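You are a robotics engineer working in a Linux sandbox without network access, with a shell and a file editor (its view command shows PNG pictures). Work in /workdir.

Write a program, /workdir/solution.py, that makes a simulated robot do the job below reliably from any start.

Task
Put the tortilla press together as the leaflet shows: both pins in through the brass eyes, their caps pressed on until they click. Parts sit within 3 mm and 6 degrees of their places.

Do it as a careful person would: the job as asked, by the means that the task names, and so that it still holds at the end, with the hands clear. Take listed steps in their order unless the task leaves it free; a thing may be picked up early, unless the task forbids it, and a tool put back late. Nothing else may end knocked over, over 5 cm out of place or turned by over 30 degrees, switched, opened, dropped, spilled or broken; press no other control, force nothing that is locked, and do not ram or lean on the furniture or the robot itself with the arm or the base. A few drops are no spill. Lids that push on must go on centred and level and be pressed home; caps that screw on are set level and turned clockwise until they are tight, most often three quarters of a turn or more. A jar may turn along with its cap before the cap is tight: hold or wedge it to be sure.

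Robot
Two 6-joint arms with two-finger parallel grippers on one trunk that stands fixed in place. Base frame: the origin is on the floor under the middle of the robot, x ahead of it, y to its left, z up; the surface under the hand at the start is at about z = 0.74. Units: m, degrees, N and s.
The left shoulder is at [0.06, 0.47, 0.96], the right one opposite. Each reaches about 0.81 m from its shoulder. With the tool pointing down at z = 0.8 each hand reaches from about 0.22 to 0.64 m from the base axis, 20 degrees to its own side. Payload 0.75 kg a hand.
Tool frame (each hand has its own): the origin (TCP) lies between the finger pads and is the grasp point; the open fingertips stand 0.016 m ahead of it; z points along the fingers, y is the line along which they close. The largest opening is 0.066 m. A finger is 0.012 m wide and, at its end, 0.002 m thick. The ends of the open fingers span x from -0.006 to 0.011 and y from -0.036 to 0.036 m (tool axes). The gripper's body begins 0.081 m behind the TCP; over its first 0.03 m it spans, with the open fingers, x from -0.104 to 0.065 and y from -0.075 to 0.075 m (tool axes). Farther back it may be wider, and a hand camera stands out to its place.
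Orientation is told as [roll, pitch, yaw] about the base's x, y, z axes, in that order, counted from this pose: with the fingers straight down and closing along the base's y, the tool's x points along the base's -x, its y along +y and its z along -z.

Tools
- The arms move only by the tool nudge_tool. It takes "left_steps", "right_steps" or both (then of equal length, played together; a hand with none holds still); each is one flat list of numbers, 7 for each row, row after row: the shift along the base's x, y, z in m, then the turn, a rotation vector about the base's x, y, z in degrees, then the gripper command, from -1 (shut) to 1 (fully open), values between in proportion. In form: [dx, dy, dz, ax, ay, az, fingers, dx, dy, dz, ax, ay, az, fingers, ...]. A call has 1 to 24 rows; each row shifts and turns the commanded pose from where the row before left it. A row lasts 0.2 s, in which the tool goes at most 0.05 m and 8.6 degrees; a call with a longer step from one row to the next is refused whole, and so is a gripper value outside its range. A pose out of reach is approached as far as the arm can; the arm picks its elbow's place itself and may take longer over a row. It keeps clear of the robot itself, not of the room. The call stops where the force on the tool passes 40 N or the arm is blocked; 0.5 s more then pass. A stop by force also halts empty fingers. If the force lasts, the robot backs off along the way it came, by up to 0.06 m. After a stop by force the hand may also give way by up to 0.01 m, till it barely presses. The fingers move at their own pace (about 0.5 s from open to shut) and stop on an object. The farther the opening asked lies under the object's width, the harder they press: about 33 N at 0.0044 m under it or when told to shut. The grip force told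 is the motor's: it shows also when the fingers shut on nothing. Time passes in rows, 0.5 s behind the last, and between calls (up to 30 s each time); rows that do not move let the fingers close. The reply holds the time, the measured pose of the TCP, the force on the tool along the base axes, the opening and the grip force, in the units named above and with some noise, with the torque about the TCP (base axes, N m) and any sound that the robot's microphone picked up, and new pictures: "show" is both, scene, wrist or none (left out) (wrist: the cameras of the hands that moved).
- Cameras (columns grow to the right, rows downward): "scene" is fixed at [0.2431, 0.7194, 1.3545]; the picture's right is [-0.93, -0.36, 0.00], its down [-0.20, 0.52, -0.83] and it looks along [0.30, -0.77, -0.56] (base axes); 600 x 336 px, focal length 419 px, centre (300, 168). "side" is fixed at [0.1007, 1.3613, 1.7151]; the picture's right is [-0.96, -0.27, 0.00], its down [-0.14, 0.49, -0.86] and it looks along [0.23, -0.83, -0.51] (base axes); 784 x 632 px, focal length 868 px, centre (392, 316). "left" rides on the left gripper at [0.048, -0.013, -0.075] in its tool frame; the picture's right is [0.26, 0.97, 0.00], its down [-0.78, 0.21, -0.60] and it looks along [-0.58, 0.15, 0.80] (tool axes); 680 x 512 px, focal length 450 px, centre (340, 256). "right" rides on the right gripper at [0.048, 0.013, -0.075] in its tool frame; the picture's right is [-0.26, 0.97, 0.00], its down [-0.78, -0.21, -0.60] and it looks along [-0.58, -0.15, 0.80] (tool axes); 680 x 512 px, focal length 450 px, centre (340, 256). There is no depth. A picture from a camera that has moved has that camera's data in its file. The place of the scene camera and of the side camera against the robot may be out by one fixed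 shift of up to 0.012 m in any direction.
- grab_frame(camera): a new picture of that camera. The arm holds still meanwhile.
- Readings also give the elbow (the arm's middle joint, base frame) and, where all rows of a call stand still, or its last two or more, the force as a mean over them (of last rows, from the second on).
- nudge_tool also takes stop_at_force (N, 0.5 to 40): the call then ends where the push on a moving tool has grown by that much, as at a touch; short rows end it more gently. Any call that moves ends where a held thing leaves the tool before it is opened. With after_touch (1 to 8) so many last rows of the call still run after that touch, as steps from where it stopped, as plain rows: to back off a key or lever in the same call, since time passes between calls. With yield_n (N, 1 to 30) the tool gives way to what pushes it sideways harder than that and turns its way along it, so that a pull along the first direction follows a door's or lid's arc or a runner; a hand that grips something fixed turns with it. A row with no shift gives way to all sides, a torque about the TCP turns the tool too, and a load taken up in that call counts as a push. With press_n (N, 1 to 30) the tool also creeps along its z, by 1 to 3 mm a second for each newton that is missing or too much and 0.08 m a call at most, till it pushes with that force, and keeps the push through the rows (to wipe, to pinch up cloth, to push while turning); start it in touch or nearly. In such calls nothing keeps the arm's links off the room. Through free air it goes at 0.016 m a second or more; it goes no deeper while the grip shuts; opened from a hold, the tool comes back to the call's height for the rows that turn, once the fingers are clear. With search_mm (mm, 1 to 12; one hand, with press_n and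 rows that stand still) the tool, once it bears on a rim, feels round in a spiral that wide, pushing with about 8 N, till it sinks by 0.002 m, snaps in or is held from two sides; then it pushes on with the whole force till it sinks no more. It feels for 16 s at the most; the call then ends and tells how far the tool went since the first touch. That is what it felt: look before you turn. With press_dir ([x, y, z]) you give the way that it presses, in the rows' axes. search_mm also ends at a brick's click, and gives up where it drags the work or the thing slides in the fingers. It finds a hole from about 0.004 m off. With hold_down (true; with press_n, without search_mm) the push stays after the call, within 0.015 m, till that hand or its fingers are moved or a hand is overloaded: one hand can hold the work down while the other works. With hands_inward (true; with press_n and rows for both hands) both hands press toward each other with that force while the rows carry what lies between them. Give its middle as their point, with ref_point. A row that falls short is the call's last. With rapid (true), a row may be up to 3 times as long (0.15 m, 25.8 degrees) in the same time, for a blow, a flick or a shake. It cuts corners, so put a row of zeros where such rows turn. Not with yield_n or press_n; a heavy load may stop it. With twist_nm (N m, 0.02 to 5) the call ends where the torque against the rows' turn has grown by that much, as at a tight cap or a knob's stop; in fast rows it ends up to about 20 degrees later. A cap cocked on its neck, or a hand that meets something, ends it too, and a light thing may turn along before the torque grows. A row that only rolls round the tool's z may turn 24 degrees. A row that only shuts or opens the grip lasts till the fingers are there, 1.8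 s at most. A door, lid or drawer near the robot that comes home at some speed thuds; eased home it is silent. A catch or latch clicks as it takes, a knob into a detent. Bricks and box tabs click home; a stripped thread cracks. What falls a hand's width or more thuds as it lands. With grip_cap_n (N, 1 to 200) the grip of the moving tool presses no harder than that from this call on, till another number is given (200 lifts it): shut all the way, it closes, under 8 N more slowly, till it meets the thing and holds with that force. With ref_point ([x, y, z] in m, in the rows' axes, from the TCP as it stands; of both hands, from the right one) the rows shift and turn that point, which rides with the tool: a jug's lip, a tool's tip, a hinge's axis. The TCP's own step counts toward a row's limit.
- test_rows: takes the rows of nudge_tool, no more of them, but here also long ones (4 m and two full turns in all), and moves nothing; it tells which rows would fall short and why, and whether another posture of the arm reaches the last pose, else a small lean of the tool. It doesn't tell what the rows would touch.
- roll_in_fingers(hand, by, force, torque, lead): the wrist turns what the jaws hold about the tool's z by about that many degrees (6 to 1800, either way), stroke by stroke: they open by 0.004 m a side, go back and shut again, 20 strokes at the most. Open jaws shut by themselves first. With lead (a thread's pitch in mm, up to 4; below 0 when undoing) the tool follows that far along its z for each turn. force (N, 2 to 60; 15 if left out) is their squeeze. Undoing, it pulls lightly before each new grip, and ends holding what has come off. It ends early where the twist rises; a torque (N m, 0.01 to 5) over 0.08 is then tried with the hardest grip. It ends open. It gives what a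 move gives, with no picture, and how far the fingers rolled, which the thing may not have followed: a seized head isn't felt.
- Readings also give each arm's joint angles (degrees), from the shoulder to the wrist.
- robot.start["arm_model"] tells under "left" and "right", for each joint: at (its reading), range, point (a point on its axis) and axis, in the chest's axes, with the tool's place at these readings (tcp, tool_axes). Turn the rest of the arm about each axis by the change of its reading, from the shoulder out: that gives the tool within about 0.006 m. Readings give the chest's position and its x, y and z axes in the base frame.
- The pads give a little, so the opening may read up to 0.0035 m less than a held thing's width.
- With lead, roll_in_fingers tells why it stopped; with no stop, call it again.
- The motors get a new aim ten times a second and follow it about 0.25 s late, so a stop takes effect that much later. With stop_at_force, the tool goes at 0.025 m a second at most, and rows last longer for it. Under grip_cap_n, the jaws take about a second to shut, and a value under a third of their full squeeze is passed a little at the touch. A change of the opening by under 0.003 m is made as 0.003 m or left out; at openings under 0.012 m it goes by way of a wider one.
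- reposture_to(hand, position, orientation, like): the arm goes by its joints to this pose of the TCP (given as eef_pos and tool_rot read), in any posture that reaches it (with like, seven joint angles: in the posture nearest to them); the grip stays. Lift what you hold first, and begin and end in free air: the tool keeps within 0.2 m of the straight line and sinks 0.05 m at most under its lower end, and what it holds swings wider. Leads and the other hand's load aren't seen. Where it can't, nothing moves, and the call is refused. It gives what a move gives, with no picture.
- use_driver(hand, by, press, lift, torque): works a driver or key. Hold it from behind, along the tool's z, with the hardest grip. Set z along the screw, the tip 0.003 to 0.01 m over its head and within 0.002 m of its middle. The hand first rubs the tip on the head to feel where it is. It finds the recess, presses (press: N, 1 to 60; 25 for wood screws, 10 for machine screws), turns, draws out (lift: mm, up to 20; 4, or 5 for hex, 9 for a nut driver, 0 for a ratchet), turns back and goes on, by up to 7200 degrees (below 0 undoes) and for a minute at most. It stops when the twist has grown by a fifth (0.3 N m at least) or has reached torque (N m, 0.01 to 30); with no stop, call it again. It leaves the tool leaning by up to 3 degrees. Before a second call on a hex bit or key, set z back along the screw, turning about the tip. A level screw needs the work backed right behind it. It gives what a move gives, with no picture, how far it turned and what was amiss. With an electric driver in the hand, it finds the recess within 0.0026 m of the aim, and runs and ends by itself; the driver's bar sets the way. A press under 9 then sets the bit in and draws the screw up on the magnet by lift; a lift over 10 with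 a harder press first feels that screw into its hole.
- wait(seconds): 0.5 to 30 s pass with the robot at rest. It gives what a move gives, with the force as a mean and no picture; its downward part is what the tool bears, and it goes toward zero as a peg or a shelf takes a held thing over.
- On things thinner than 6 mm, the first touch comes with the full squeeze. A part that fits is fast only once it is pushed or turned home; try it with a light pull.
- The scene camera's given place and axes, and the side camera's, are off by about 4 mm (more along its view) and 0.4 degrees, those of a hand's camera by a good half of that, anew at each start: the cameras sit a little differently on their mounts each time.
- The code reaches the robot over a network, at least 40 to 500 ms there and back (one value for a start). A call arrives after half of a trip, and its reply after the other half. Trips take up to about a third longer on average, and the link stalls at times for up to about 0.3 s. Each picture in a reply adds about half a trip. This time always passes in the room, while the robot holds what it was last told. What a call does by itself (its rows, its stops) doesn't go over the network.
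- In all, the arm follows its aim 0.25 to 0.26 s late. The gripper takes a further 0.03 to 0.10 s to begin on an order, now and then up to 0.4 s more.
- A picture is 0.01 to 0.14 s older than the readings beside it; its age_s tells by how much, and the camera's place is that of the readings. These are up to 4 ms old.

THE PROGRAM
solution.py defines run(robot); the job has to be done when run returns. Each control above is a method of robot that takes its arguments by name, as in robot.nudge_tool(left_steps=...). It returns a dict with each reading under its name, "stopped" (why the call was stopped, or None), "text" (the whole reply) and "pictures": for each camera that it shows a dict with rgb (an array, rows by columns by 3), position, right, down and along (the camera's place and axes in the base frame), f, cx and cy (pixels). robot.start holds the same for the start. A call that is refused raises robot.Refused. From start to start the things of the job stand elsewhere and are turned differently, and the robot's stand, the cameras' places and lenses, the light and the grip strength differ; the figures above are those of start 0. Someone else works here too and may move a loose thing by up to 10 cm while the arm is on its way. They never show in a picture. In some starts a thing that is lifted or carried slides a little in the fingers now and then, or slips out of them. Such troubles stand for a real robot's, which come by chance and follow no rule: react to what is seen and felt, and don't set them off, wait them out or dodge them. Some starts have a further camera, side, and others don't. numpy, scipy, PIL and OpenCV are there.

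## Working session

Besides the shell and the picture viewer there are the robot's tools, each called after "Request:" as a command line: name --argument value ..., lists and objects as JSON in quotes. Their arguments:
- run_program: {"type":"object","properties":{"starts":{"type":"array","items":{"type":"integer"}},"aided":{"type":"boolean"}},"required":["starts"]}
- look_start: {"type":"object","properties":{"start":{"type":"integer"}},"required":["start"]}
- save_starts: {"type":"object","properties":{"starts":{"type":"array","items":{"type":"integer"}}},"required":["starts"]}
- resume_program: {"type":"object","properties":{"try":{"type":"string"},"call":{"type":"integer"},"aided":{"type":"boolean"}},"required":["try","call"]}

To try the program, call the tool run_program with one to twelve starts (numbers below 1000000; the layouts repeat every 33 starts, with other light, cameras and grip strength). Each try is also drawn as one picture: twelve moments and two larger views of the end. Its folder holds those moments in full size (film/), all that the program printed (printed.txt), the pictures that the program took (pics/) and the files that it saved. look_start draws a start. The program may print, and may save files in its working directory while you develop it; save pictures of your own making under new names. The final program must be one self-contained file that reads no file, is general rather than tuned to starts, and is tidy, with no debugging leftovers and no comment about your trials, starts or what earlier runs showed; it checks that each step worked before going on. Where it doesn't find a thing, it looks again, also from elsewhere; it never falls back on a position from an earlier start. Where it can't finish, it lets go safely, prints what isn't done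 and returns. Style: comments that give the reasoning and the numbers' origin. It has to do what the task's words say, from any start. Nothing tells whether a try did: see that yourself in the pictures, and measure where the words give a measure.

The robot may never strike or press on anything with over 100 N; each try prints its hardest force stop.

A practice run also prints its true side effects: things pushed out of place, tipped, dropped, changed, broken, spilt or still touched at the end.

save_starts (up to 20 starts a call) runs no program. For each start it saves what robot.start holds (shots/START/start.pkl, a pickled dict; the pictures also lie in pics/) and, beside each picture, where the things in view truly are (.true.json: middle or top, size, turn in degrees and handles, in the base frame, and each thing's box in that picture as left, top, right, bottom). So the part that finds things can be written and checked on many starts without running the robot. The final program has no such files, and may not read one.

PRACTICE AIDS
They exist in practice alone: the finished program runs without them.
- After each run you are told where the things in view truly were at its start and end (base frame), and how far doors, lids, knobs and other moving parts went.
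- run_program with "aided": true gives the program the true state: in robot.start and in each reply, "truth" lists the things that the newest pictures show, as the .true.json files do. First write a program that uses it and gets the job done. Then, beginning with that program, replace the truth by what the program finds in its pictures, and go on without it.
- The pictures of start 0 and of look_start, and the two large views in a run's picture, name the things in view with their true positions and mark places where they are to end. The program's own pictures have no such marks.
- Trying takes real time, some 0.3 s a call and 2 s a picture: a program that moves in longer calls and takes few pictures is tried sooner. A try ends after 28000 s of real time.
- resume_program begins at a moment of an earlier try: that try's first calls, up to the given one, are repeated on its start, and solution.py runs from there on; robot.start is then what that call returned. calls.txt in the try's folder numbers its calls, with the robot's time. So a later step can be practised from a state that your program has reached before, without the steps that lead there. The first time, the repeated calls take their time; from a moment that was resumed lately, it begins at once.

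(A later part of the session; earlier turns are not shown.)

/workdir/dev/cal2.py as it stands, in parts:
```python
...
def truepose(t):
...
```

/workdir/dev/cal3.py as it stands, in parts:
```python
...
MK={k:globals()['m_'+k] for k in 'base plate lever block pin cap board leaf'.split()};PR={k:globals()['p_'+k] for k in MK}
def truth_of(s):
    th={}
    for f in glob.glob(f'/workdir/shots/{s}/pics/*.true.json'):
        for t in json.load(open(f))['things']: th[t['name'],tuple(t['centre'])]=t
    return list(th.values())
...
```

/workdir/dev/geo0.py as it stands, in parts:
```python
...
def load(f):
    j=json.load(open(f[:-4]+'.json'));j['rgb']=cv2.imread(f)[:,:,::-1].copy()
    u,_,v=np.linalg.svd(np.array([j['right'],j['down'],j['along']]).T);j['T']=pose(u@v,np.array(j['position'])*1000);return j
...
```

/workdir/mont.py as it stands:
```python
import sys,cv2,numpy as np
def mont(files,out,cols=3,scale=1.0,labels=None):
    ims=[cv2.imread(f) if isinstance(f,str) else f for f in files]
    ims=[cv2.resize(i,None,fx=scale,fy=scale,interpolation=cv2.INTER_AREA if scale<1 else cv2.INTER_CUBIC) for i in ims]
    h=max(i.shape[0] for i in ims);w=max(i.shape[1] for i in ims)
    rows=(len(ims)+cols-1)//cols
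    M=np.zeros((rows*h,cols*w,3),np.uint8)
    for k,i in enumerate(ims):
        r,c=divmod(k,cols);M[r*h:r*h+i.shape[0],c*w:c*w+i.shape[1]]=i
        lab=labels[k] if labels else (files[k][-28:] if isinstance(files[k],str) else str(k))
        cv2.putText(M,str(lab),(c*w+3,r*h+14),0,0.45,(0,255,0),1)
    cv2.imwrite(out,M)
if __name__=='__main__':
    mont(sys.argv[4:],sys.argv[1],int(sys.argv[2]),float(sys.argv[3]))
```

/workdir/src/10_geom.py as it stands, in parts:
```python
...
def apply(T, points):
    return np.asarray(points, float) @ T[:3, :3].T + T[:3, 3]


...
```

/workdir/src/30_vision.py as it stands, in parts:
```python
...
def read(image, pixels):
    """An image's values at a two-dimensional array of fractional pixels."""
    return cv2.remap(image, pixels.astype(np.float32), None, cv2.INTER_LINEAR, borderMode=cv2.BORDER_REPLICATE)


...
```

```bash
cd /workdir && cat dev/k0.py && cat dev/models_p.py && cat dev/cal_arm.py && cat solution.py
```

```text
import numpy as np, pickle
from scipy.spatial.transform import Rotation as Rot
R0=np.diag([-1.,1,-1])
def rpy(a): return Rot.from_euler('xyz',a,degrees=True).as_matrix()@R0
def torpy(R): return Rot.from_matrix(R@R0).as_euler('xyz',degrees=True)
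def Rz(a): c,s=np.cos(np.radians(a)),np.sin(np.radians(a));return np.array([[c,-s,0],[s,c,0],[0,0,1.]])
def Ry(a): c,s=np.cos(np.radians(a)),np.sin(np.radians(a));return np.array([[c,0,s],[0,1,0],[-s,0,c]])
def Rx(a): c,s=np.cos(np.radians(a)),np.sin(np.radians(a));return np.array([[1,0,0],[0,c,-s],[0,s,c]])
def unit(v): v=np.array(v,float);return v/np.linalg.norm(v)
SG={'left':-1,'right':1}
def fk(h,q):
    s=SG[h];p=np.array([.06,-s*.47,.96]);R=Rz(s*q[0])@Ry(q[1]);p=p+R@[.05955,0,.3]
    R=R@Ry(q[3]);p=p+R@[0,0,.3];R=R@Rz(s*q[4])@Ry(q[5])@Rz(s*q[6]);return p+R@[0,0,.1997],R
def ik(h,p,R):
    s=SG[h];w=p-R[:,2]*.1997-np.array([.06,-s*.47,.96]);az=np.degrees(np.arctan2(w[1],w[0]))
    r=np.hypot(w[0],w[1]);d=np.linalg.norm(w);a=np.hypot(.05955,.3);b=.3
    if d>a+b-.001: return None
    bend=np.degrees(np.arccos((d*d-a*a-b*b)/(2*a*b)))
    up=np.degrees(np.arctan2(r,w[2])-np.arccos((d*d+a*a-b*b)/(2*a*d)))
    q2=up-11.227;q4=bend+11.227
    M=(Rz(az)@Ry(q2+q4)).T@R
    q6=np.degrees(np.arccos(M[2,2]));q5=np.degrees(np.arctan2(M[1,2],M[0,2]));q7=np.degrees(np.arctan2(M[2,1],-M[2,0]))
    q=np.array([s*az,q2,0,q4,s*q5,q6,s*q7])
    if q2>69 or q6>125 or abs(q7)>173: return None
    return q
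CAM={'left':(np.array([.048,-.013,-.075]),np.array([[.26,.97,0],[-.78,.21,-.6],[-.58,.15,.8]]).T),'right':(np.array([.048,.013,-.075]),np.array([[-.26,.97,0],[-.78,-.21,-.6],[-.58,-.15,.8]]).T)}
class Arm:
    def __init__(s,robot,h):
        s.r=robot;s.h=h;s.p=np.array(robot.start[h+'_eef_pos']);s.R=rpy(robot.start[h+'_tool_rot']);s.g=1
    def go(s,p,R,g=None,still=2,**kw):
        if np.shape(R)==(3,):R=rpy(R)
        p=np.array(p,float)
        if ik(s.h,p,R) is None: print('UNREACH',s.h,p,torpy(R));return None
        if g is not None:s.g=g
        rv=Rot.from_matrix(R@s.R.T).as_rotvec(degrees=True);d=p-s.p
        n=int(max(np.linalg.norm(d)/.04,np.linalg.norm(rv)/8,0))+1
        rows=[[*(d/n),*(rv/n),s.g]]*n+[[0]*6+[s.g]]*still
        while rows:
            o=s.r.nudge_tool(**{s.h+'_steps':[float(x) for r in rows[:24] for x in r]},**kw);rows=rows[24:]
        s.p=p;s.R=R
        print('CMD',s.h,p.round(4),torpy(R).round(1),'err',((np.array(o[s.h+'_eef_pos'])-p)*1e3).round(1),Rot.from_matrix(rpy(o[s.h+'_tool_rot'])@R.T).as_rotvec(degrees=True).round(1),'dq',(o[s.h+'_joint angles']-ik(s.h,p,R)).round(1),'F',o[s.h+'_ft_force'],o['stopped'] or '')
        return o
def look(h,tgt,dist,R,pix=(0,0)):
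    c,M=CAM[h];d=R@M@unit([pix[0]/450,pix[1]/450,1]);return np.array(tgt)-d*dist-R@c
def bestlook(h,tgt,dist,want,pix=(0,0),zmin=.88,spins=range(-170,171,10),tw=.002):
    best=None;want=unit(want);tgt=np.array(tgt)
    az=np.degrees(np.arctan2(tgt[1]+SG[h]*.47,tgt[0]-.06))
    for t in range(0,76,5):
      for side in range(-40,41,10):
        for sp in spins:
            M=Rz(az)@Ry(180-t)@Rx(side)@Rz(sp);p=look(h,tgt,dist,M,pix)
            if p[2]<zmin: continue
            q=ik(h,p,M)
            if q is None or q[3]<25 or q[5]<15: continue
            d=M@CAM[h][1]@unit([pix[0]/450,pix[1]/450,1])
            c=-d@want+tw*t+.001*abs(sp)+tw*abs(side)
            if best is None or c<best[0]:best=(c,p,M,q,d)
    return best
def goq(A,q1,g=None,still=1,**kw):
    q0=ik(A.h,A.p,A.R);n=int(np.max(abs(q1-q0)*[1,1,0,.7,.4,.5,.35])/2.2)+1;rows=[]
    if g is not None:A.g=g
    while 1:
        rows=[];p0,R0_=A.p,A.R
        for t in np.arange(1,n+1)/n:
            p,R=fk(A.h,q0+(q1-q0)*t);rows.append([*(p-p0),*Rot.from_matrix(R@R0_.T).as_rotvec(degrees=True),A.g]);p0,R0_=p,R
        r=np.array(rows)
        if np.linalg.norm(r[:,:3],axis=1).max()<.045 and np.linalg.norm(r[:,3:6],axis=1).max()<8.3:break
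        n+=1
    rows+=[[0]*6+[A.g]]*still;A.p,A.R=p,R
    while rows:
        o=A.r.nudge_tool(**{A.h+'_steps':[float(x) for r in rows[:24] for x in r]},**kw);rows=rows[24:]
        if o['stopped'] or 'reach' in o['text']: print(o['text'][-400:])
    return o
# parametric models, for measuring
def P(p): return type('P',(),p)
def m_base(p):
    g=P(p);S=[box(WOOD,(-90,90),(-125,125),(g.b,g.t),g.bv)]
    for y,w,h,z,w0,w1,hw in ((g.yl,g.wl,g.hl,g.zl,g.l0,g.l1,g.hlw),(g.yt,g.wt,g.ht,g.zt,g.t0,g.t1,g.htw)):
        S+=[box(WALNUT,(g.xi,g.xo),(y-w,y+w),(g.t,h),g.bc),box(WALNUT,(-g.xo,-g.xi),(y-w,y+w),(g.t,h),g.bc),box(WALNUT,(-g.xo,g.xo),(w0,w1),(g.t,hw),g.bc),
            rod(BRASS,'x',(g.xo-.01,g.xe),g.re,(y,z)),hole('x',g.xe,1,g.rh,(y,z)),hole('x',-g.xi,1,g.r2,(y,z)),hole('x',-g.xo,-1,g.r3,(y,z)),hole('x',g.xi,-1,g.r2,(y,z))]
    S.append(box(WALNUT,(-g.xi,g.xi),(g.yt-g.wt,g.yt+g.wt),(g.t,g.hs),g.bc))
    return S
p_base=dict(b=0,bv=2,bc=.4,t=24.3,yl=104.5,wl=12,hl=64.3,zl=52.3,l0=117,l1=125,hlw=60.3,yt=-100.5,wt=13,ht=106.6,zt=93.6,t0=-122,t1=-114,htw=101.6,xi=13,xo=31,re=11.6,xe=31.6,rh=5,r2=4.5,r3=4.5,hs=80.5)
def m_plate(p):
    g=P(p)
    return [box(WOOD,(-g.x,g.x),(g.p0,g.p1),(0,g.t),g.bv),box(WALNUT,(-g.w,g.w),(g.r0,0),(g.t,g.h),g.bc),rod(WALNUT,'x',(-g.w,g.w),g.r,(0,g.z)),hole('x',g.w,1,g.rh,(0,g.z)),hole('x',-g.w,-1,g.rh,(0,g.z)),hole('z',g.h,1,g.rb,(0,g.yb))]
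p_plate=dict(x=85,p0=-188,p1=-18,t=16,w=12,r0=-178,z=28,h=40,r=12,rh=4.5,yb=-51,rb=5.4,bv=2,bc=.4)
def m_lever(p):
    g=P(p)
    return [box(WALNUT,(-g.w,g.w),(g.y0,g.y1),(g.z0,g.z1),g.bv),rod(WALNUT,'x',(-g.w2,g.w2),g.r),hole('x',g.w2,1,g.rh),hole('x',-g.w2,-1,g.rh)]
p_lever=dict(w=12,w2=12,y0=8,y1=250,z0=-13,z1=11,r=13,rh=4.5,bv=2)
def m_block(p):
    g=P(p)
    return [box(BRASS,(-g.w,g.w),(-g.l,g.l),(g.z0,16),g.bv),rod(BRASS,'z',(-12,g.z0),g.r)]
p_block=dict(w=12,l=20,z0=0,r=5,bv=1.5)
def m_pin(p):
    g=P(p)
    return [rod(RED,'x',(g.a,g.c),g.R,sides=8),rod(RED,'x',(g.c,g.e),g.R,sides=8,end_radius=g.R2),rod(STEEL,'x',(g.a,g.l),g.r),rod(STEEL,'x',(g.l,-84),g.r,end_radius=g.r1)]
p_pin=dict(a=-10,c=8,e=10,R=10,R2=8.5,r=4,l=-81.5,r1=2.6)
def m_cap(p):
    g=P(p)
    return [rod(RED,'x',(g.c,10),g.R,sides=8),rod(RED,'x',(g.c,g.e),g.R,sides=8,end_radius=g.R2),hole('x',10,1,g.r)]
p_cap=dict(c=-8,e=-10,R=10,R2=8.5,r=5)
def m_board(p):
    g=P(p);S=[box(GREY,(-g.x,g.x),(-g.y,g.y),(-12,0),g.bv),rod(GREY,'z',(0,g.h),g.r,(g.rx,g.ry)),hole('z',g.h,1,g.rh,(g.rx,g.ry))]
    return S
p_board=dict(x=340,y=165,bv=2,h=12,r=11,rx=220,ry=110,rh=5.5)
def m_leaf(p):
    g=P(p);c,s=np.cos(g.a*RAD),np.sin(g.a*RAD)
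    ring=[(g.y,g.z),(g.y+g.l*s,g.z+g.l*c),(g.y+g.l*s+c,g.z+g.l*c-s),(g.y+c,g.z-s)]
    return [Solid(PAPER,[(-g.w,*r) for r in ring],[(g.w,*r) for r in ring])]
p_leaf=dict(a=27,y=-96,z=1,l=297,w=210)
def m_fing(p,w=66):
    g=P(p);S=[]
    for s in(-1,1):
        S.append(box(ROBOT,(g.x0,g.x1),(s*(w/2+g.y0),s*(w/2+g.y1)),(g.z,-45),top=((g.X0,g.X1),(s*(w/2+g.Y0),s*(w/2+g.Y1)))))
    return S
p_fing=dict(x0=-.45,x1=9.5,y0=.1,y1=2,z=16.1,X0=-22.05,X1=21.9,Y0=6,Y1=28.1)
import sys,pickle;sys.path[:0]=['/workdir','/workdir/dev']
from cal_base import *
from k0 import SG
from scipy.optimize import least_squares
np.set_printoptions(suppress=True,linewidth=200)
par=pickle.load(open('tmp/bv2.pkl','rb'))[1];S=make(par)
def mount(h):
    s=SG[h];u,_,v=np.linalg.svd(np.array([[-s*.2558,-.7761,-.5764],[.9667,-s*.2054,-s*.1525],[0,-.5962,.8028]]));return pose(u@v,(47.7,s*12.7,-75.5))
def FK(h,q):
    s=SG[h];p=np.array([60,-s*470,960.]);R=Rz(s*q[0])@Ry(q[1]);p=p+R@[59.55,0,300]
    R=R@Ry(q[2]);p=p+R@[0,0,300];R=R@Rz(s*q[3])@Ry(q[4])@Rz(s*q[5]);return pose(R,p+R@[0,0,199.7])
def diff(A,B): return np.r_[A[:3,3]-B[:3,3],Rot.from_matrix(A[:3,:3]@B[:3,:3].T).as_rotvec(degrees=True)]
def pred(h,x,q,Tr): return pose(p=x[6:9])@FK(h,q+x[:6])@inv(FK(h,q))@Tr@pose(p=x[9:12])@mount(h)
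if __name__=='__main__':
  out={}
  for st in sys.argv[1:]:
    truth,log=pickle.load(open(f'runs/007_start{st}/log.pkl','rb'));b=truth[0];W=pose(Rz(b['yaw']),(b['centre'][0]*1e3,b['centre'][1]*1e3,752))
    for h in ('right','left'):
        V=[]
        for hh,q,o in log:
            if hh!=h: continue
            c=o['pictures'][h];Tr=pose(rpy(o[h+'_tool_rot']),np.array(o[h+'_eef_pos'])*1e3);c['T']=Tr@mount(h)
            V.append(dict(c=c,q=np.delete(o[h+'_joint angles'],2),Tr=Tr,mask=cv2.dilate(fmask(h).astype(np.uint8),np.ones((25,25) if h=='right' else (1,1)))>0,qc=np.delete(q,2)))
        def fit(v,C,**k):
            try:
                v['T']=coarse(S,inv(C)@W,v['c'],v['mask'],**k);bundle(make,par,[],[v],(10,8,6,4,3,2,2));v['C']=W@inv(v['T']);v['ok']=v['st'][1]/v['st'][0]>.85 and v['st'][2]<.45
            except Exception as e: v['ok']=False
            v['c'].pop('F',0)
        for v in V[::3]: fit(v,v['c']['T'])
        G=[v for v in V[::3] if v['ok']]
        x=least_squares(lambda x:np.r_[np.concatenate([diff(v['C'],pred(h,x,v['q'],v['Tr']))*[1,1,1,3,3,3] for v in G]),x/5],np.zeros(12),loss='soft_l1').x
        for v in V: fit(v,pred(h,x,v['q'],v['Tr']),R=21,angs=(-1.5,0,1.5),scs=(.98,1,1.02))
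        print(st,h,len(G),sum(v['ok'] for v in V),x.round(1),flush=True)
        out[st,h]=[{k:v.get(k) for k in('q','qc','Tr','C','ok','st')} for v in V]
    pickle.dump(out,open(f'tmp/arm{sys.argv[1]}.pkl','wb'))
import numpy as np, pickle
from scipy.spatial.transform import Rotation as Rot
R0=np.diag([-1.,1,-1])
def rpy(a): return Rot.from_euler('xyz',a,degrees=True).as_matrix()@R0
def torpy(R): return Rot.from_matrix(R@R0).as_euler('xyz',degrees=True)
def Rz(a): c,s=np.cos(np.radians(a)),np.sin(np.radians(a));return np.array([[c,-s,0],[s,c,0],[0,0,1.]])
def Ry(a): c,s=np.cos(np.radians(a)),np.sin(np.radians(a));return np.array([[c,0,s],[0,1,0],[-s,0,c]])
def Rx(a): c,s=np.cos(np.radians(a)),np.sin(np.radians(a));return np.array([[1,0,0],[0,c,-s],[0,s,c]])
def unit(v): v=np.array(v,float);return v/np.linalg.norm(v)
SG={'left':-1,'right':1}
def fk(h,q):
    s=SG[h];p=np.array([.06,-s*.47,.96]);R=Rz(s*q[0])@Ry(q[1]);p=p+R@[.05955,0,.3]
    R=R@Ry(q[3]);p=p+R@[0,0,.3];R=R@Rz(s*q[4])@Ry(q[5])@Rz(s*q[6]);return p+R@[0,0,.1997],R
def ik(h,p,R):
    s=SG[h];w=p-R[:,2]*.1997-np.array([.06,-s*.47,.96]);az=np.degrees(np.arctan2(w[1],w[0]))
    r=np.hypot(w[0],w[1]);d=np.linalg.norm(w);a=np.hypot(.05955,.3);b=.3
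    if d>a+b-.001: return None
    bend=np.degrees(np.arccos((d*d-a*a-b*b)/(2*a*b)))
    up=np.degrees(np.arctan2(r,w[2])-np.arccos((d*d+a*a-b*b)/(2*a*d)))
    q2=up-11.227;q4=bend+11.227
    M=(Rz(az)@Ry(q2+q4)).T@R
    q6=np.degrees(np.arccos(M[2,2]));q5=np.degrees(np.arctan2(M[1,2],M[0,2]));q7=np.degrees(np.arctan2(M[2,1],-M[2,0]))
    q=np.array([s*az,q2,0,q4,s*q5,q6,s*q7])
    if q2>69 or q6>125 or abs(q7)>173: return None
    return q
CAM={'left':(np.array([.048,-.013,-.075]),np.array([[.26,.97,0],[-.78,.21,-.6],[-.58,.15,.8]]).T),'right':(np.array([.048,.013,-.075]),np.array([[-.26,.97,0],[-.78,-.21,-.6],[-.58,-.15,.8]]).T)}
class Arm:
    def __init__(s,robot,h):
        s.r=robot;s.h=h;s.p=np.array(robot.start[h+'_eef_pos']);s.R=rpy(robot.start[h+'_tool_rot']);s.g=1
    def go(s,p,R,g=None,still=2,**kw):
        if np.shape(R)==(3,):R=rpy(R)
        p=np.array(p,float)
        if ik(s.h,p,R) is None: print('UNREACH',s.h,p,torpy(R));return None
        if g is not None:s.g=g
        rv=Rot.from_matrix(R@s.R.T).as_rotvec(degrees=True);d=p-s.p
        n=int(max(np.linalg.norm(d)/.04,np.linalg.norm(rv)/8,0))+1
        rows=[[*(d/n),*(rv/n),s.g]]*n+[[0]*6+[s.g]]*still
        while rows:
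            o=s.r.nudge_tool(**{s.h+'_steps':[float(x) for r in rows[:24] for x in r]},**kw);rows=rows[24:]
        s.p=p;s.R=R
        0 and print('CMD',s.h,p.round(4),torpy(R).round(1),'err',((np.array(o[s.h+'_eef_pos'])-p)*1e3).round(1),Rot.from_matrix(rpy(o[s.h+'_tool_rot'])@R.T).as_rotvec(degrees=True).round(1),'dq',(o[s.h+'_joint angles']-ik(s.h,p,R)).round(1),'F',o[s.h+'_ft_force'],o['stopped'] or '')
        return o
def look(h,tgt,dist,R,pix=(0,0)):
    c,M=CAM[h];d=R@M@unit([pix[0]/450,pix[1]/450,1]);return np.array(tgt)-d*dist-R@c
def bestlook(h,tgt,dist,want,pix=(0,0),zmin=.88,spins=range(-170,171,10),tw=.002):
    best=None;want=unit(want);tgt=np.array(tgt)
    az=np.degrees(np.arctan2(tgt[1]+SG[h]*.47,tgt[0]-.06))
    for t in range(0,76,5):
      for side in range(-40,41,10):
        for sp in spins:
            M=Rz(az)@Ry(180-t)@Rx(side)@Rz(sp);p=look(h,tgt,dist,M,pix)
            if p[2]<zmin: continue
            q=ik(h,p,M)
            if q is None or q[3]<25 or q[5]<15: continue
            d=M@CAM[h][1]@unit([pix[0]/450,pix[1]/450,1])
            c=-d@want+tw*t+.001*abs(sp)+tw*abs(side)
            if best is None or c<best[0]:best=(c,p,M,q,d)
    return best
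def goq(A,q1,g=None,still=1,**kw):
    q0=ik(A.h,A.p,A.R);n=int(np.max(abs(q1-q0)*[1,1,0,.7,.4,.5,.35])/2.2)+1;rows=[]
    if g is not None:A.g=g
    while 1:
        rows=[];p0,R0_=A.p,A.R
        for t in np.arange(1,n+1)/n:
            p,R=fk(A.h,q0+(q1-q0)*t);rows.append([*(p-p0),*Rot.from_matrix(R@R0_.T).as_rotvec(degrees=True),A.g]);p0,R0_=p,R
        r=np.array(rows)
        if np.linalg.norm(r[:,:3],axis=1).max()<.045 and np.linalg.norm(r[:,3:6],axis=1).max()<8.3:break
        n+=1
    rows+=[[0]*6+[A.g]]*still;A.p,A.R=p,R
    while rows:
        o=A.r.nudge_tool(**{A.h+'_steps':[float(x) for r in rows[:24] for x in r]},**kw);rows=rows[24:]
        if o['stopped'] or 'reach' in o['text']: print(o['text'][-400:])
    return o
def run(robot):
    L=Arm(robot,'left');R=Arm(robot,'right');log=[]
    b=[t for t in robot.start['truth'] if t['name']=='press base'][0] if isinstance(robot.start['truth'],list) else None
    B=Rz(b['yaw']);c=np.array([*b['centre'][:2],.752])
    L.go([.3,.45,1.05],[0,0,0]);R.go([.3,-.45,1.05],[0,0,0])
    rng=np.random.default_rng(0)
    for A in (R,L):
        V=[]
        while len(V)<34:
            tgt=c+B@[[0,.1,.05],[0,-.1,.07],[0,-.1,.07],[0,0,.04]][rng.integers(4)]
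            az=np.degrees(np.arctan2(tgt[1]+SG[A.h]*.47,tgt[0]-.06))
            M=Rz(az)@Ry(180-rng.uniform(-5,55))@Rx(rng.uniform(-35,35))@Rz(rng.uniform(-160,160))
            p=look(A.h,tgt,rng.uniform(.17,.33),M,(0,-70));q=ik(A.h,p,M)
            if q is None or p[2]<.91 or q[3]<28 or q[5]<20 or abs(q[4])>80: continue
            if (p+M@[-.1,0,-.08])[2]<.92: continue
            V.append(q)
        V.sort(key=lambda q:q[6])
        q=V[17]
        V[18:18]=[q+np.array(d)*2.5 for d in ([1,0,0,0,0,0,1],[0]*7,[-1,0,0,0,0,0,-1],[0]*7,[0,1,0,-1,1,1,0],[0]*7,[0,-1,0,1,-1,-1,0],[0]*7)]
        for q in V:
            m=(q+ik(A.h,A.p,A.R))/2
            if np.abs(m-q).max()>3:
                while fk(A.h,m)[0][2]<.96: m[1]-=2
                goq(A,m,still=0)
            o=goq(A,q,still=2,show='wrist');log.append((A.h,q,o))
        A.go([*A.p[:2]*.85+[0,-SG[A.h]*.07],1.02],A.R)
        goq(A,ik(A.h,np.array([.3,-SG[A.h]*.45,1.05]),rpy([0,0,0])))
    pickle.dump((robot.start['truth'],log),open('log.pkl','wb'))
```

View /workdir/start0/pics/000_scene.png

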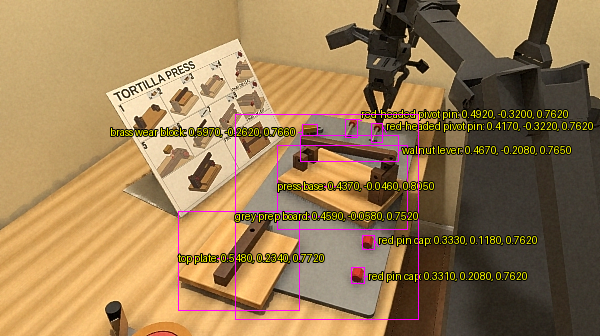

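View /workdir/start0/pics/000_side.png

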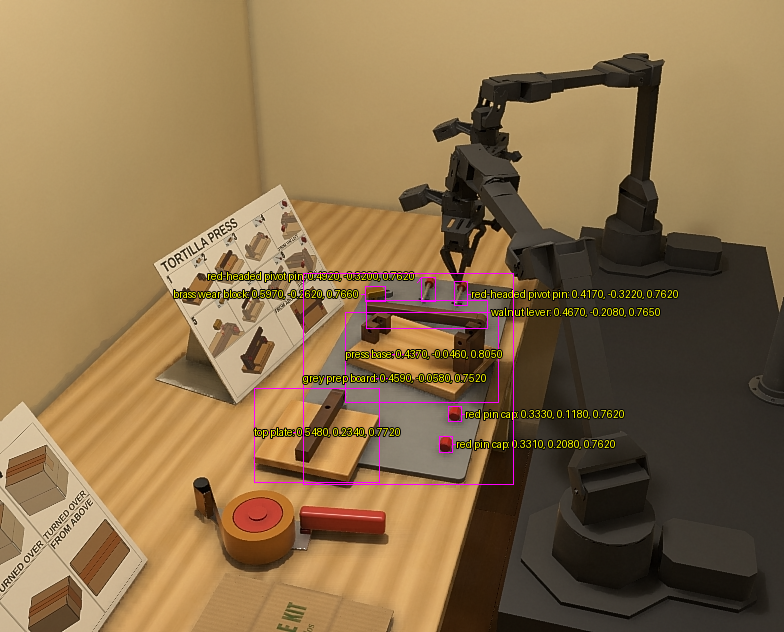

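```bash
cd /workdir && cat dev/cal2.py dev/cal3.py | head -120; python3 - <<'E'
import json,glob,numpy as np
for s in range(33):
    T={}
    for f in sorted(glob.glob(f'shots/{s}/pics/*.true.json')):
        d=json.load(open(f))
        if isinstance(d,dict): d=d.get('things',d)
        for t in d:
            T[(t['name'],tuple(t.get('centre',t.get('top'))))]=t
    o=[]
    for k,t in sorted(T.items()):
        n=t['name'].split()[-1]
        if n in('base','plate','lever','block','board'): o.append(f"{n[:5]} {k[1][0]*1e3:4.0f},{k[1][1]*1e3:4.0f},{t['yaw']:4.0f}")
    print(s,' | '.join(o))
E
```

```text
import sys,pickle,json,glob;sys.path[:0]=['/workdir','/workdir/dev']
import geo0,cal_arm
from mont import mont
for f in ('src/10_geom.py','src/30_vision.py','dev/models_p.py'): exec(open('/workdir/'+f).read())
def overlay(c,S,T,others,z=1,im=None,col=(0,255,0)):
    if im is None: im=cv2.resize((255*(c['rgb'][:,:,::-1]/255.)**.6).astype(np.uint8),None,fx=z,fy=z,interpolation=cv2.INTER_CUBIC)
    pic=Picture('',c);o=Outline(pic,S,T,others)
    for p in pic.project(apply(T,o.points)): cv2.circle(im,tuple((((p+.5)*z-.5)*8).round().astype(int)),7,col,-1,cv2.LINE_AA,3)
    return im
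def bundle(make,par,free,views,groups,rngs=(6,4,3,2,2),sig=2.,vsig=(.7,.7,.7,.15,.15,.15),gsig=(5,5,.3,.1,.1,3)):
    """views: c, C (camera pose), g (group key), others (camera frame); groups: key-> world pose"""
    par=dict(par);keys=list(groups);nf=len(free);acc={k:np.zeros(6) for k in keys}
    for v in views: v.setdefault('x',np.zeros(6))
    for rng in rngs:
        cache={};n=nf+6*len(keys);H=np.diag(np.r_[np.full(nf,sig**-2.),np.tile(np.array(gsig,float)**-2,len(keys))]);g=-H@np.r_[np.zeros(nf),np.concatenate([acc[k] for k in keys])];back=[];res=[]
        for v in views:
            ar=v.get('args',())
            if ar not in cache:
                S=make(par,*ar);E=np.vstack([s.edges for s in S]);dE=[]
                for k in free:
                    for e in(1e-4,-1e-4):
                        E2=np.vstack([s.edges for s in make({**par,k:par[k]+e},*ar)])
                        if E2.shape==E.shape: dE.append((E2-E)/e);break
                    else: dE.append(E*0)
                cache[ar]=S,E,dE
            S,E,dE=cache[ar]
            c=v['c'];pic=Picture('',c);T0=inverse(v['C'])@groups[v['g']];ab=v.setdefault('ab',T0[:3,3].copy() if length(T0[:3,3])<0 else np.array([0,-20,120.]));T=twist_pose(v['x'],ab)@T0;v['T']=T
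            o=Outline(pic,S,T,v['others']);v['n']=o.weights.sum()
            if len(o.points)<12: continue
            X=apply(T,o.points);uv=pic.project(X);c['F']=pic.rgb;d,ok=geo0.search(c,uv,o.across,rng);c.pop('F')
            G=np.c_[o.across*pic.f/X[:,2:],-(o.across*(uv-pic.middle)).sum(1)/X[:,2]];Gl=G@T[:3,:3]
            J=np.zeros((len(d),n+6));e=E[o.row];sh=o.share[:,None];bv=(o.points-(e[:,:3]*(1-sh)+e[:,3:6]*sh))/np.where(e[:,12:13]!=0,e[:,12:13],1)
            for k in range(nf): de=dE[k][o.row];J[:,k]=(Gl*(de[:,:3]*(1-sh)+de[:,3:6]*sh+bv*de[:,12:13])).sum(1)
            i=nf+6*keys.index(v['g']);J[:,i:i+6]=np.c_[Gl,np.cross(o.points,Gl)*RAD];J[:,n:]=np.c_[G,np.cross(X-ab,G)*RAD]
            w=ok*o.weights/(1+(d/(rng/3.5))**2)/.5**2;A=J.T@(J*w[:,None]);b=J.T@(w*d);vs=np.array(v.get('sig',vsig),float)
            A[n:,n:]+=np.diag(vs**-2);b[n:]-=v['x']/vs**2;K=np.linalg.inv(A[n:,n:]);H+=A[:n,:n]-A[:n,n:]@K@A[n:,:n];g+=b[:n]-A[:n,n:]@K@b[n:];back.append((v,K,A[n:,:n],b[n:]));res.append(abs(d[ok]))
        x=np.linalg.solve(H,g)
        for k,nm in enumerate(free): par[nm]+=x[k]
        for i,k in enumerate(keys): groups[k]=groups[k]@twist_pose(x[nf+6*i:nf+6*i+6]);acc[k]+=x[nf+6*i:nf+6*i+6]
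        for v,K,A,b in back: v['x']+=K@(b-A@x)
    sd=np.sqrt(np.diag(np.linalg.inv(H)))
    print(make.__name__,len(back),'views, res %.2f:'%np.median(np.concatenate(res)),' '.join(f'{k}={par[k]:.2f}'+('?' if sd[i]>.15 else '') for i,k in enumerate(free)),flush=True)
    return par
def truepose(t):
    n=t['name'];c=np.array(t['centre'])*1e3;z0=t['foot_top_z'][0]*1e3;Y=turn('z',t['yaw'])
    if n=='press base': return 'base',shift(c[0],c[1],z0)@Y
    if n=='top plate': return 'plate',shift(c[0],c[1],z0)@Y@shift(y=88)
    if n=='walnut lever': return 'lever',shift(*c)@Y@shift(y=-118.5)
    if n=='brass wear block': return 'block',shift(*c)@Y@turn('y',t['tilt'])@shift(z=-2)
    if n=='red-headed pivot pin': return 'pin',shift(*c)@turn('z',t['yaw']-172-90)@shift(37)
    if n=='red pin cap': return 'cap',shift(*c)@turn('z',t['yaw']-175-90)
    if n=='grey prep board': return 'board',shift(c[0],c[1],752)@Y
    if n=='press leaflet': return 'leaf',shift(c[0],c[1],740)@Y
    return None,None
exec(open('/workdir/dev/cal2.py').read())
from scipy.optimize import least_squares
MK={k:globals()['m_'+k] for k in 'base plate lever block pin cap board leaf'.split()};PR={k:globals()['p_'+k] for k in MK}
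def truth_of(s):
    th={}
    for f in glob.glob(f'/workdir/shots/{s}/pics/*.true.json'):
        for t in json.load(open(f))['things']: th[t['name'],tuple(t['centre'])]=t
    return list(th.values())
def fingershift(c,h,w=66):
    pic=Picture('',c);C=inverse(cal_arm.mount(h));o=Outline(pic,m_fing(p_fing,w),C,[]);k=~o.alike;sg=np.where(o.colours[k,0]==ROBOT,1,-1)[:,None]
    L=np.log(cv2.GaussianBlur(pic.rgb[...,0],(0,0),1.5)+30);D=np.mgrid[-6:6.1:.5,-4:4.1:.5,-6:6.1:.5].reshape(3,-1).T
    uv=pic.project(apply(C,o.points[k][None,::2]+D[:,None]));a=(o.across[k]*sg)[::2]*2.5
    return C@shift(*D[np.minimum(read(L,uv+a)-read(L,uv-a),.7).mean(1).argmax()])
def views():
    A={**pickle.load(open('tmp/arm19.pkl','rb')),**pickle.load(open('tmp/arm30.pkl','rb'))};V=[];G={}
    for st in ('19','30','52','61'):
        for i,t in enumerate(truth_of(int(st)%33)+([dict(name='press leaflet',centre=[.722,-.061,.873],yaw=-90,foot_top_z=[.74,1])] if st in('19','52') else [])):
            k,T=truepose(t)
            if k: G[st,k,i]=T
        if st=='61': continue
        truth,log=pickle.load(open(f'runs/007_start{st}/log.pkl','rb'))
        for h in('right','left'):
            cs=[o['pictures'][h] for hh,q,o in log if hh==h];F=fingershift(cs[0],h)
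            for i,(c,a) in enumerate(zip(cs,A[st,h])):
                if a['ok'] and not 18<=i<26: V.append(dict(c=c,C=a['C'],st=st,F=F,h=h))
    bv=pickle.load(open('tmp/bv2.pkl','rb'))[0];W=[T for k,T in G.items() if k[:2]==('61','base')][0]
    for v in bv: V.append(dict(c=geo0.load('runs/005_start61/pics/'+v['n']+'.png'),C=W@inverse(v['T']),st='61',h=v['n'][4:],F=fingershift(v['c'],v['n'][4:])))
    return V,G
def others(v,G,key,S): return [(S[k[1]],inverse(v['C'])@T) for k,T in G.items() if k[0]==v['st'] and k!=key]+[(S['f'],v['F'])]
if __name__=='__main__':
  V,G=views();ims=[]
  for kind in 'base plate lever block pin cap board leaf'.split():
    S={k:MK[k](PR[k]) for k in MK};S['f']=m_fing(p_fing);VV=[]
    for v in V:
        for key in G:
            if key[:2]==(v['st'],kind):
                u=dict(v,g=key,others=others(v,G,key,S),src=v)
                if Outline(Picture('',v['c']),S[kind],inverse(v['C'])@G[key],u['others']).weights.sum()>25: VV.append(u)
    if kind!='base': VV=VV[::max(1,len(VV)//60)]
    g={k:T for k,T in G.items() if k[1]==kind};fix={'base':['ht'],'plate':['z'],'pin':[],'cap':[]}.get(kind,[])
    vs=(.7,.7,.7,.15,.15,.15) if kind=='base' else (.3,.3,.3,.1,.1,.1)
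    if kind!='base': bundle(MK[kind],PR[kind],[],VV,g,(6,4),vsig=vs)
    PR[kind]=bundle(MK[kind],PR[kind],[k for k in PR[kind] if k not in fix],VV,g,(4,3,2,2,2) if kind not in('board','leaf') else (14,14,10,10,8,6,4,3,2),vsig=vs,gsig=(5,5,1,.3,.3,3) if kind!='base' else (.01,)*6);G.update(g)
    if kind=='base':
        for u in VV: u['src']['C']=g[u['g']]@inverse(u['T'])
    u=max(VV,key=lambda u:u['n']);ims.append(overlay(u['c'],MK[kind](PR[kind]),u['T'],u['others']))
  pickle.dump((V,G,PR),open('tmp/cal3.pkl','wb'));mont(ims,'tmp/m1.png',4,.7)
0 block  597,-262, -54 | board  459, -58, -88 | base  437, -46,-107 | plate  548, 234, 179 | lever  467,-208, -88
1 block  614,-315, 175 | board  498,  12, -91 | base  523,  11, -91 | plate  551, 272,  91 | lever  441,-119, -97
2 block  598,-269,  47 | board  448, -33, -89 | base  495, -90,  15 | plate  490, 192, -89 | lever  315,-309,-175
3 block  542,-213,-123 | board  472,  14, -91 | base  498, -14,  29 | plate  521, 238, -91 | lever  326,-232, 179
4 block  570,-274,-103 | board  449,  47, -89 | base  508, -22,  -1 | plate  490, 272, -89 | lever  292,-138,-180
5 block  619,-177, -50 | board  455, 115, -90 | base  480, 115, -90 | plate  469, 396,-176 | lever  419, -49, -80
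6 block  536,-124, 122 | board  450,  64, -88 | base  439,  50,  90 | plate  489, 291, -88 | lever  458, -85, -88
7 block  529,-241, 104 | board  418,  63, -91 | base  443,  63, -91 | plate  448, 344,  72 | lever  304,-247,   9
8 block  684,-271,  35 | board  504,  17, -90 | base  477,  36, -87 | plate  547, 236,  93 | lever  508,-133, -90
9 block  629,-279,-164 | board  555,  15, -90 | base  575,  36, -74 | plate  595, 307,   4 | lever  397,  10,-177
10 block  582,-418,  31 | board  455, -85, -90 | base  480, -85, -90 | plate  523, 148,-108 | lever  400,-253, -82
11 block  621,-346,  45 | board  557,-121, -92 | base  556,-140,  93 | plate  594, 132, -17 | lever  555,-271, -92
12 block  671,-228,  77 | board  524,  63, -90 | base  549,  63, -90 | plate  562, 345, 169 | lever  380,-145, 175
13 block  700,-179, -78 | board  505, -85, -90 | base  489, -90, -79 | plate  550, 140, -90 | lever  509,-235, -90
14 block  611,-275,  11 | board  471,  52, -88 | base  498,  35,  90 | plate  518, 324,-110 | lever  479, -98, -88
15 block  529,-241, -30 | board  455,  65, -90 | base  499,  25,  21 | plate  518, 335,-167 | lever  306,-173, 168
16 block  604,-156, -71 | board  464,  61, -91 | base  489,  61, -91 | plate  506, 292,-179 | lever  307, 103,   1
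17 block  604,-337, -41 | board  505,  15, -90 | base  530,  15, -90 | plate  571, 249, 142 | lever  509,-135, -90
18 block  493,-224,  86 | board  392,  45, -90 | base  417,  45, -90 | plate  474, 317, -17 | lever  396,-105, -90
19 block  578,-168,  90 | board  405,  15, -90 | base  430,  15, -90 | plate  459, 270,-112 | lever  409,-135, -90
20 block  568,-242, -23 | board  495,  59, -90 | base  520,  59, -90 | plate  531, 318, -85 | lever  340,  68,  -8
21 block  638,-385,  30 | board  450, -86, -91 | base  493, -87, -94 | plate  525, 161, -11 | lever  319,-386,-175
22 block  692,-271,-125 | board  552,  11, -88 | base  488,  20,   0 | plate  545, 287,  10 | lever  415,-261,  18
23 block  699,-141,-174 | board  516,  51, -92 | base  503,  42,  85 | plate  567, 306,-113 | lever  515, -99, -92
24 block  613,-275,-166 | board  460,  20, -92 | base  485,  19, -92 | plate  476, 282,   6 | lever  458,-130, -92
25 block  637,-387,-153 | board  452, -91, -89 | base  477, -90, -89 | plate  486, 184,-151 | lever  316,-284, 178
26 block  569,-342, -58 | board  448, -37, -89 | base  473, -36, -89 | plate  516, 222,  22 | lever  417,-218, -85
27 block  620,-185, -23 | board  453,  13, -89 | base  490, -19, -71 | plate  489, 272, 164 | lever  308, -25,  -4
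28 block  484,-288, -42 | board  402,   8, -90 | base  427,   8, -90 | plate  447, 233, -90 | lever  405,-142, -90
29 block  547,-241,  67 | board  458, -46, -88 | base  483, -45, -88 | plate  535, 209,  89 | lever  468,-196, -88
30 block  523,-369, -74 | board  410, -48, -90 | base  435, -48, -90 | plate  459, 180,  15 | lever  302,-324,-169
31 block  675,-190,  55 | board  509,  25, -89 | base  534,  26, -89 | plate  569, 270,-178 | lever  354,-200,-175
32 block  666,-322,-125 | board  505, -35, -90 | base  531, -19, -94 | plate  585, 192, -98 | lever  354,-245,   9
```

```bash
cd /workdir && cat > dev/top.py <<'E'
exec(open('/workdir/dev/cal3.py').read().split("if __name__")[0])
ims=[]
COL={WOOD:(90,170,230),WALNUT:(30,50,90),RED:(0,0,220),BRASS:(0,200,200),STEEL:(90,90,90),GREY:(170,170,170),PAPER:(230,230,255),HOLE:(0,0,0)}
for s in range(33):
    im=np.full((240,380,3),255,np.uint8)
    th=[truepose(t) for t in truth_of(s)];th=[t for t in th if t[0]]
    th.sort(key=lambda t:t[0]!='board')
    def px(p): return np.c_[190-p[:,1]*.33,240-(p[:,0]-150)*.33]
    for k,T in th:
        for S in MK[k](PR[k]):
            cv2.fillConvexPoly(im,cv2.convexHull((px(apply(T,S.corners))*8).astype(np.int32)),COL[S.colour],cv2.LINE_AA,3)
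        if k=='base':
            for y,c in((104,(0,160,0)),(-100,(255,0,0))): cv2.circle(im,tuple(px(apply(T,[[45,y,0]]))[0].astype(int)),3,c,-1)
    cv2.putText(im,str(s),(3,15),0,.5,(0,0,0));cv2.rectangle(im,(0,0),(379,239),(0,0,0))
    ims.append(im)
mont(ims,'tmp/m1.png',5,1)
E
OMP_NUM_THREADS=1 python3 dev/top.py; python3 -c "
import pickle;V,G,PR=pickle.load(open('/workdir/tmp/cal3.pkl','rb'))
for k,p in PR.items(): print(k,{a:round(float(b),2) for a,b in p.items()})"
```

```text
base {'b': 2.04, 'bv': 2.03, 'bc': 1.0, 't': 24.3, 'yl': 103.69, 'wl': 11.99, 'hl': 64.38, 'zl': 52.22, 'l0': 116.1, 'l1': 124.63, 'hlw': 60.33, 'yt': -100.13, 'wt': 13.0, 'ht': 106.6, 'zt': 93.46, 't0': -122.1, 't1': -113.65, 'htw': 101.72, 'xi': 12.94, 'xo': 30.83, 're': 11.57, 'xe': 31.15, 'rh': 4.71, 'r2': 4.67, 'r3': 4.59, 'hs': 81.27}
plate {'x': 86.21, 'p0': -187.62, 'p1': -18.95, 't': 15.86, 'w': 12.2, 'r0': -177.86, 'z': 28.0, 'h': 40.51, 'r': 11.24, 'rh': 4.53, 'yb': -53.26, 'rb': 4.64, 'bv': 1.23, 'bc': 1.6}
lever {'w': 12.06, 'w2': 11.81, 'y0': 7.49, 'y1': 250.82, 'z0': -13.02, 'z1': 13.12, 'r': 12.72, 'rh': 5.08, 'bv': 3.3}
block {'w': 11.78, 'l': 19.85, 'z0': 0.39, 'r': 4.69, 'bv': 1.63}
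pin {'a': -8.88, 'c': 9.09, 'e': 10.54, 'R': 9.99, 'R2': 8.7, 'r': 3.63, 'l': -80.68, 'r1': 2.11}
cap {'c': -7.98, 'e': -10.07, 'R': 9.96, 'R2': 7.67, 'r': 3.92}
board {'x': 340.03, 'y': 164.44, 'bv': -1.84, 'h': 12.37, 'r': 8.84, 'rx': 232.4, 'ry': 111.78, 'rh': 1.3}
leaf {'a': 28.69, 'y': -95.44, 'z': -0.03, 'l': 306.25, 'w': 211.34}
```

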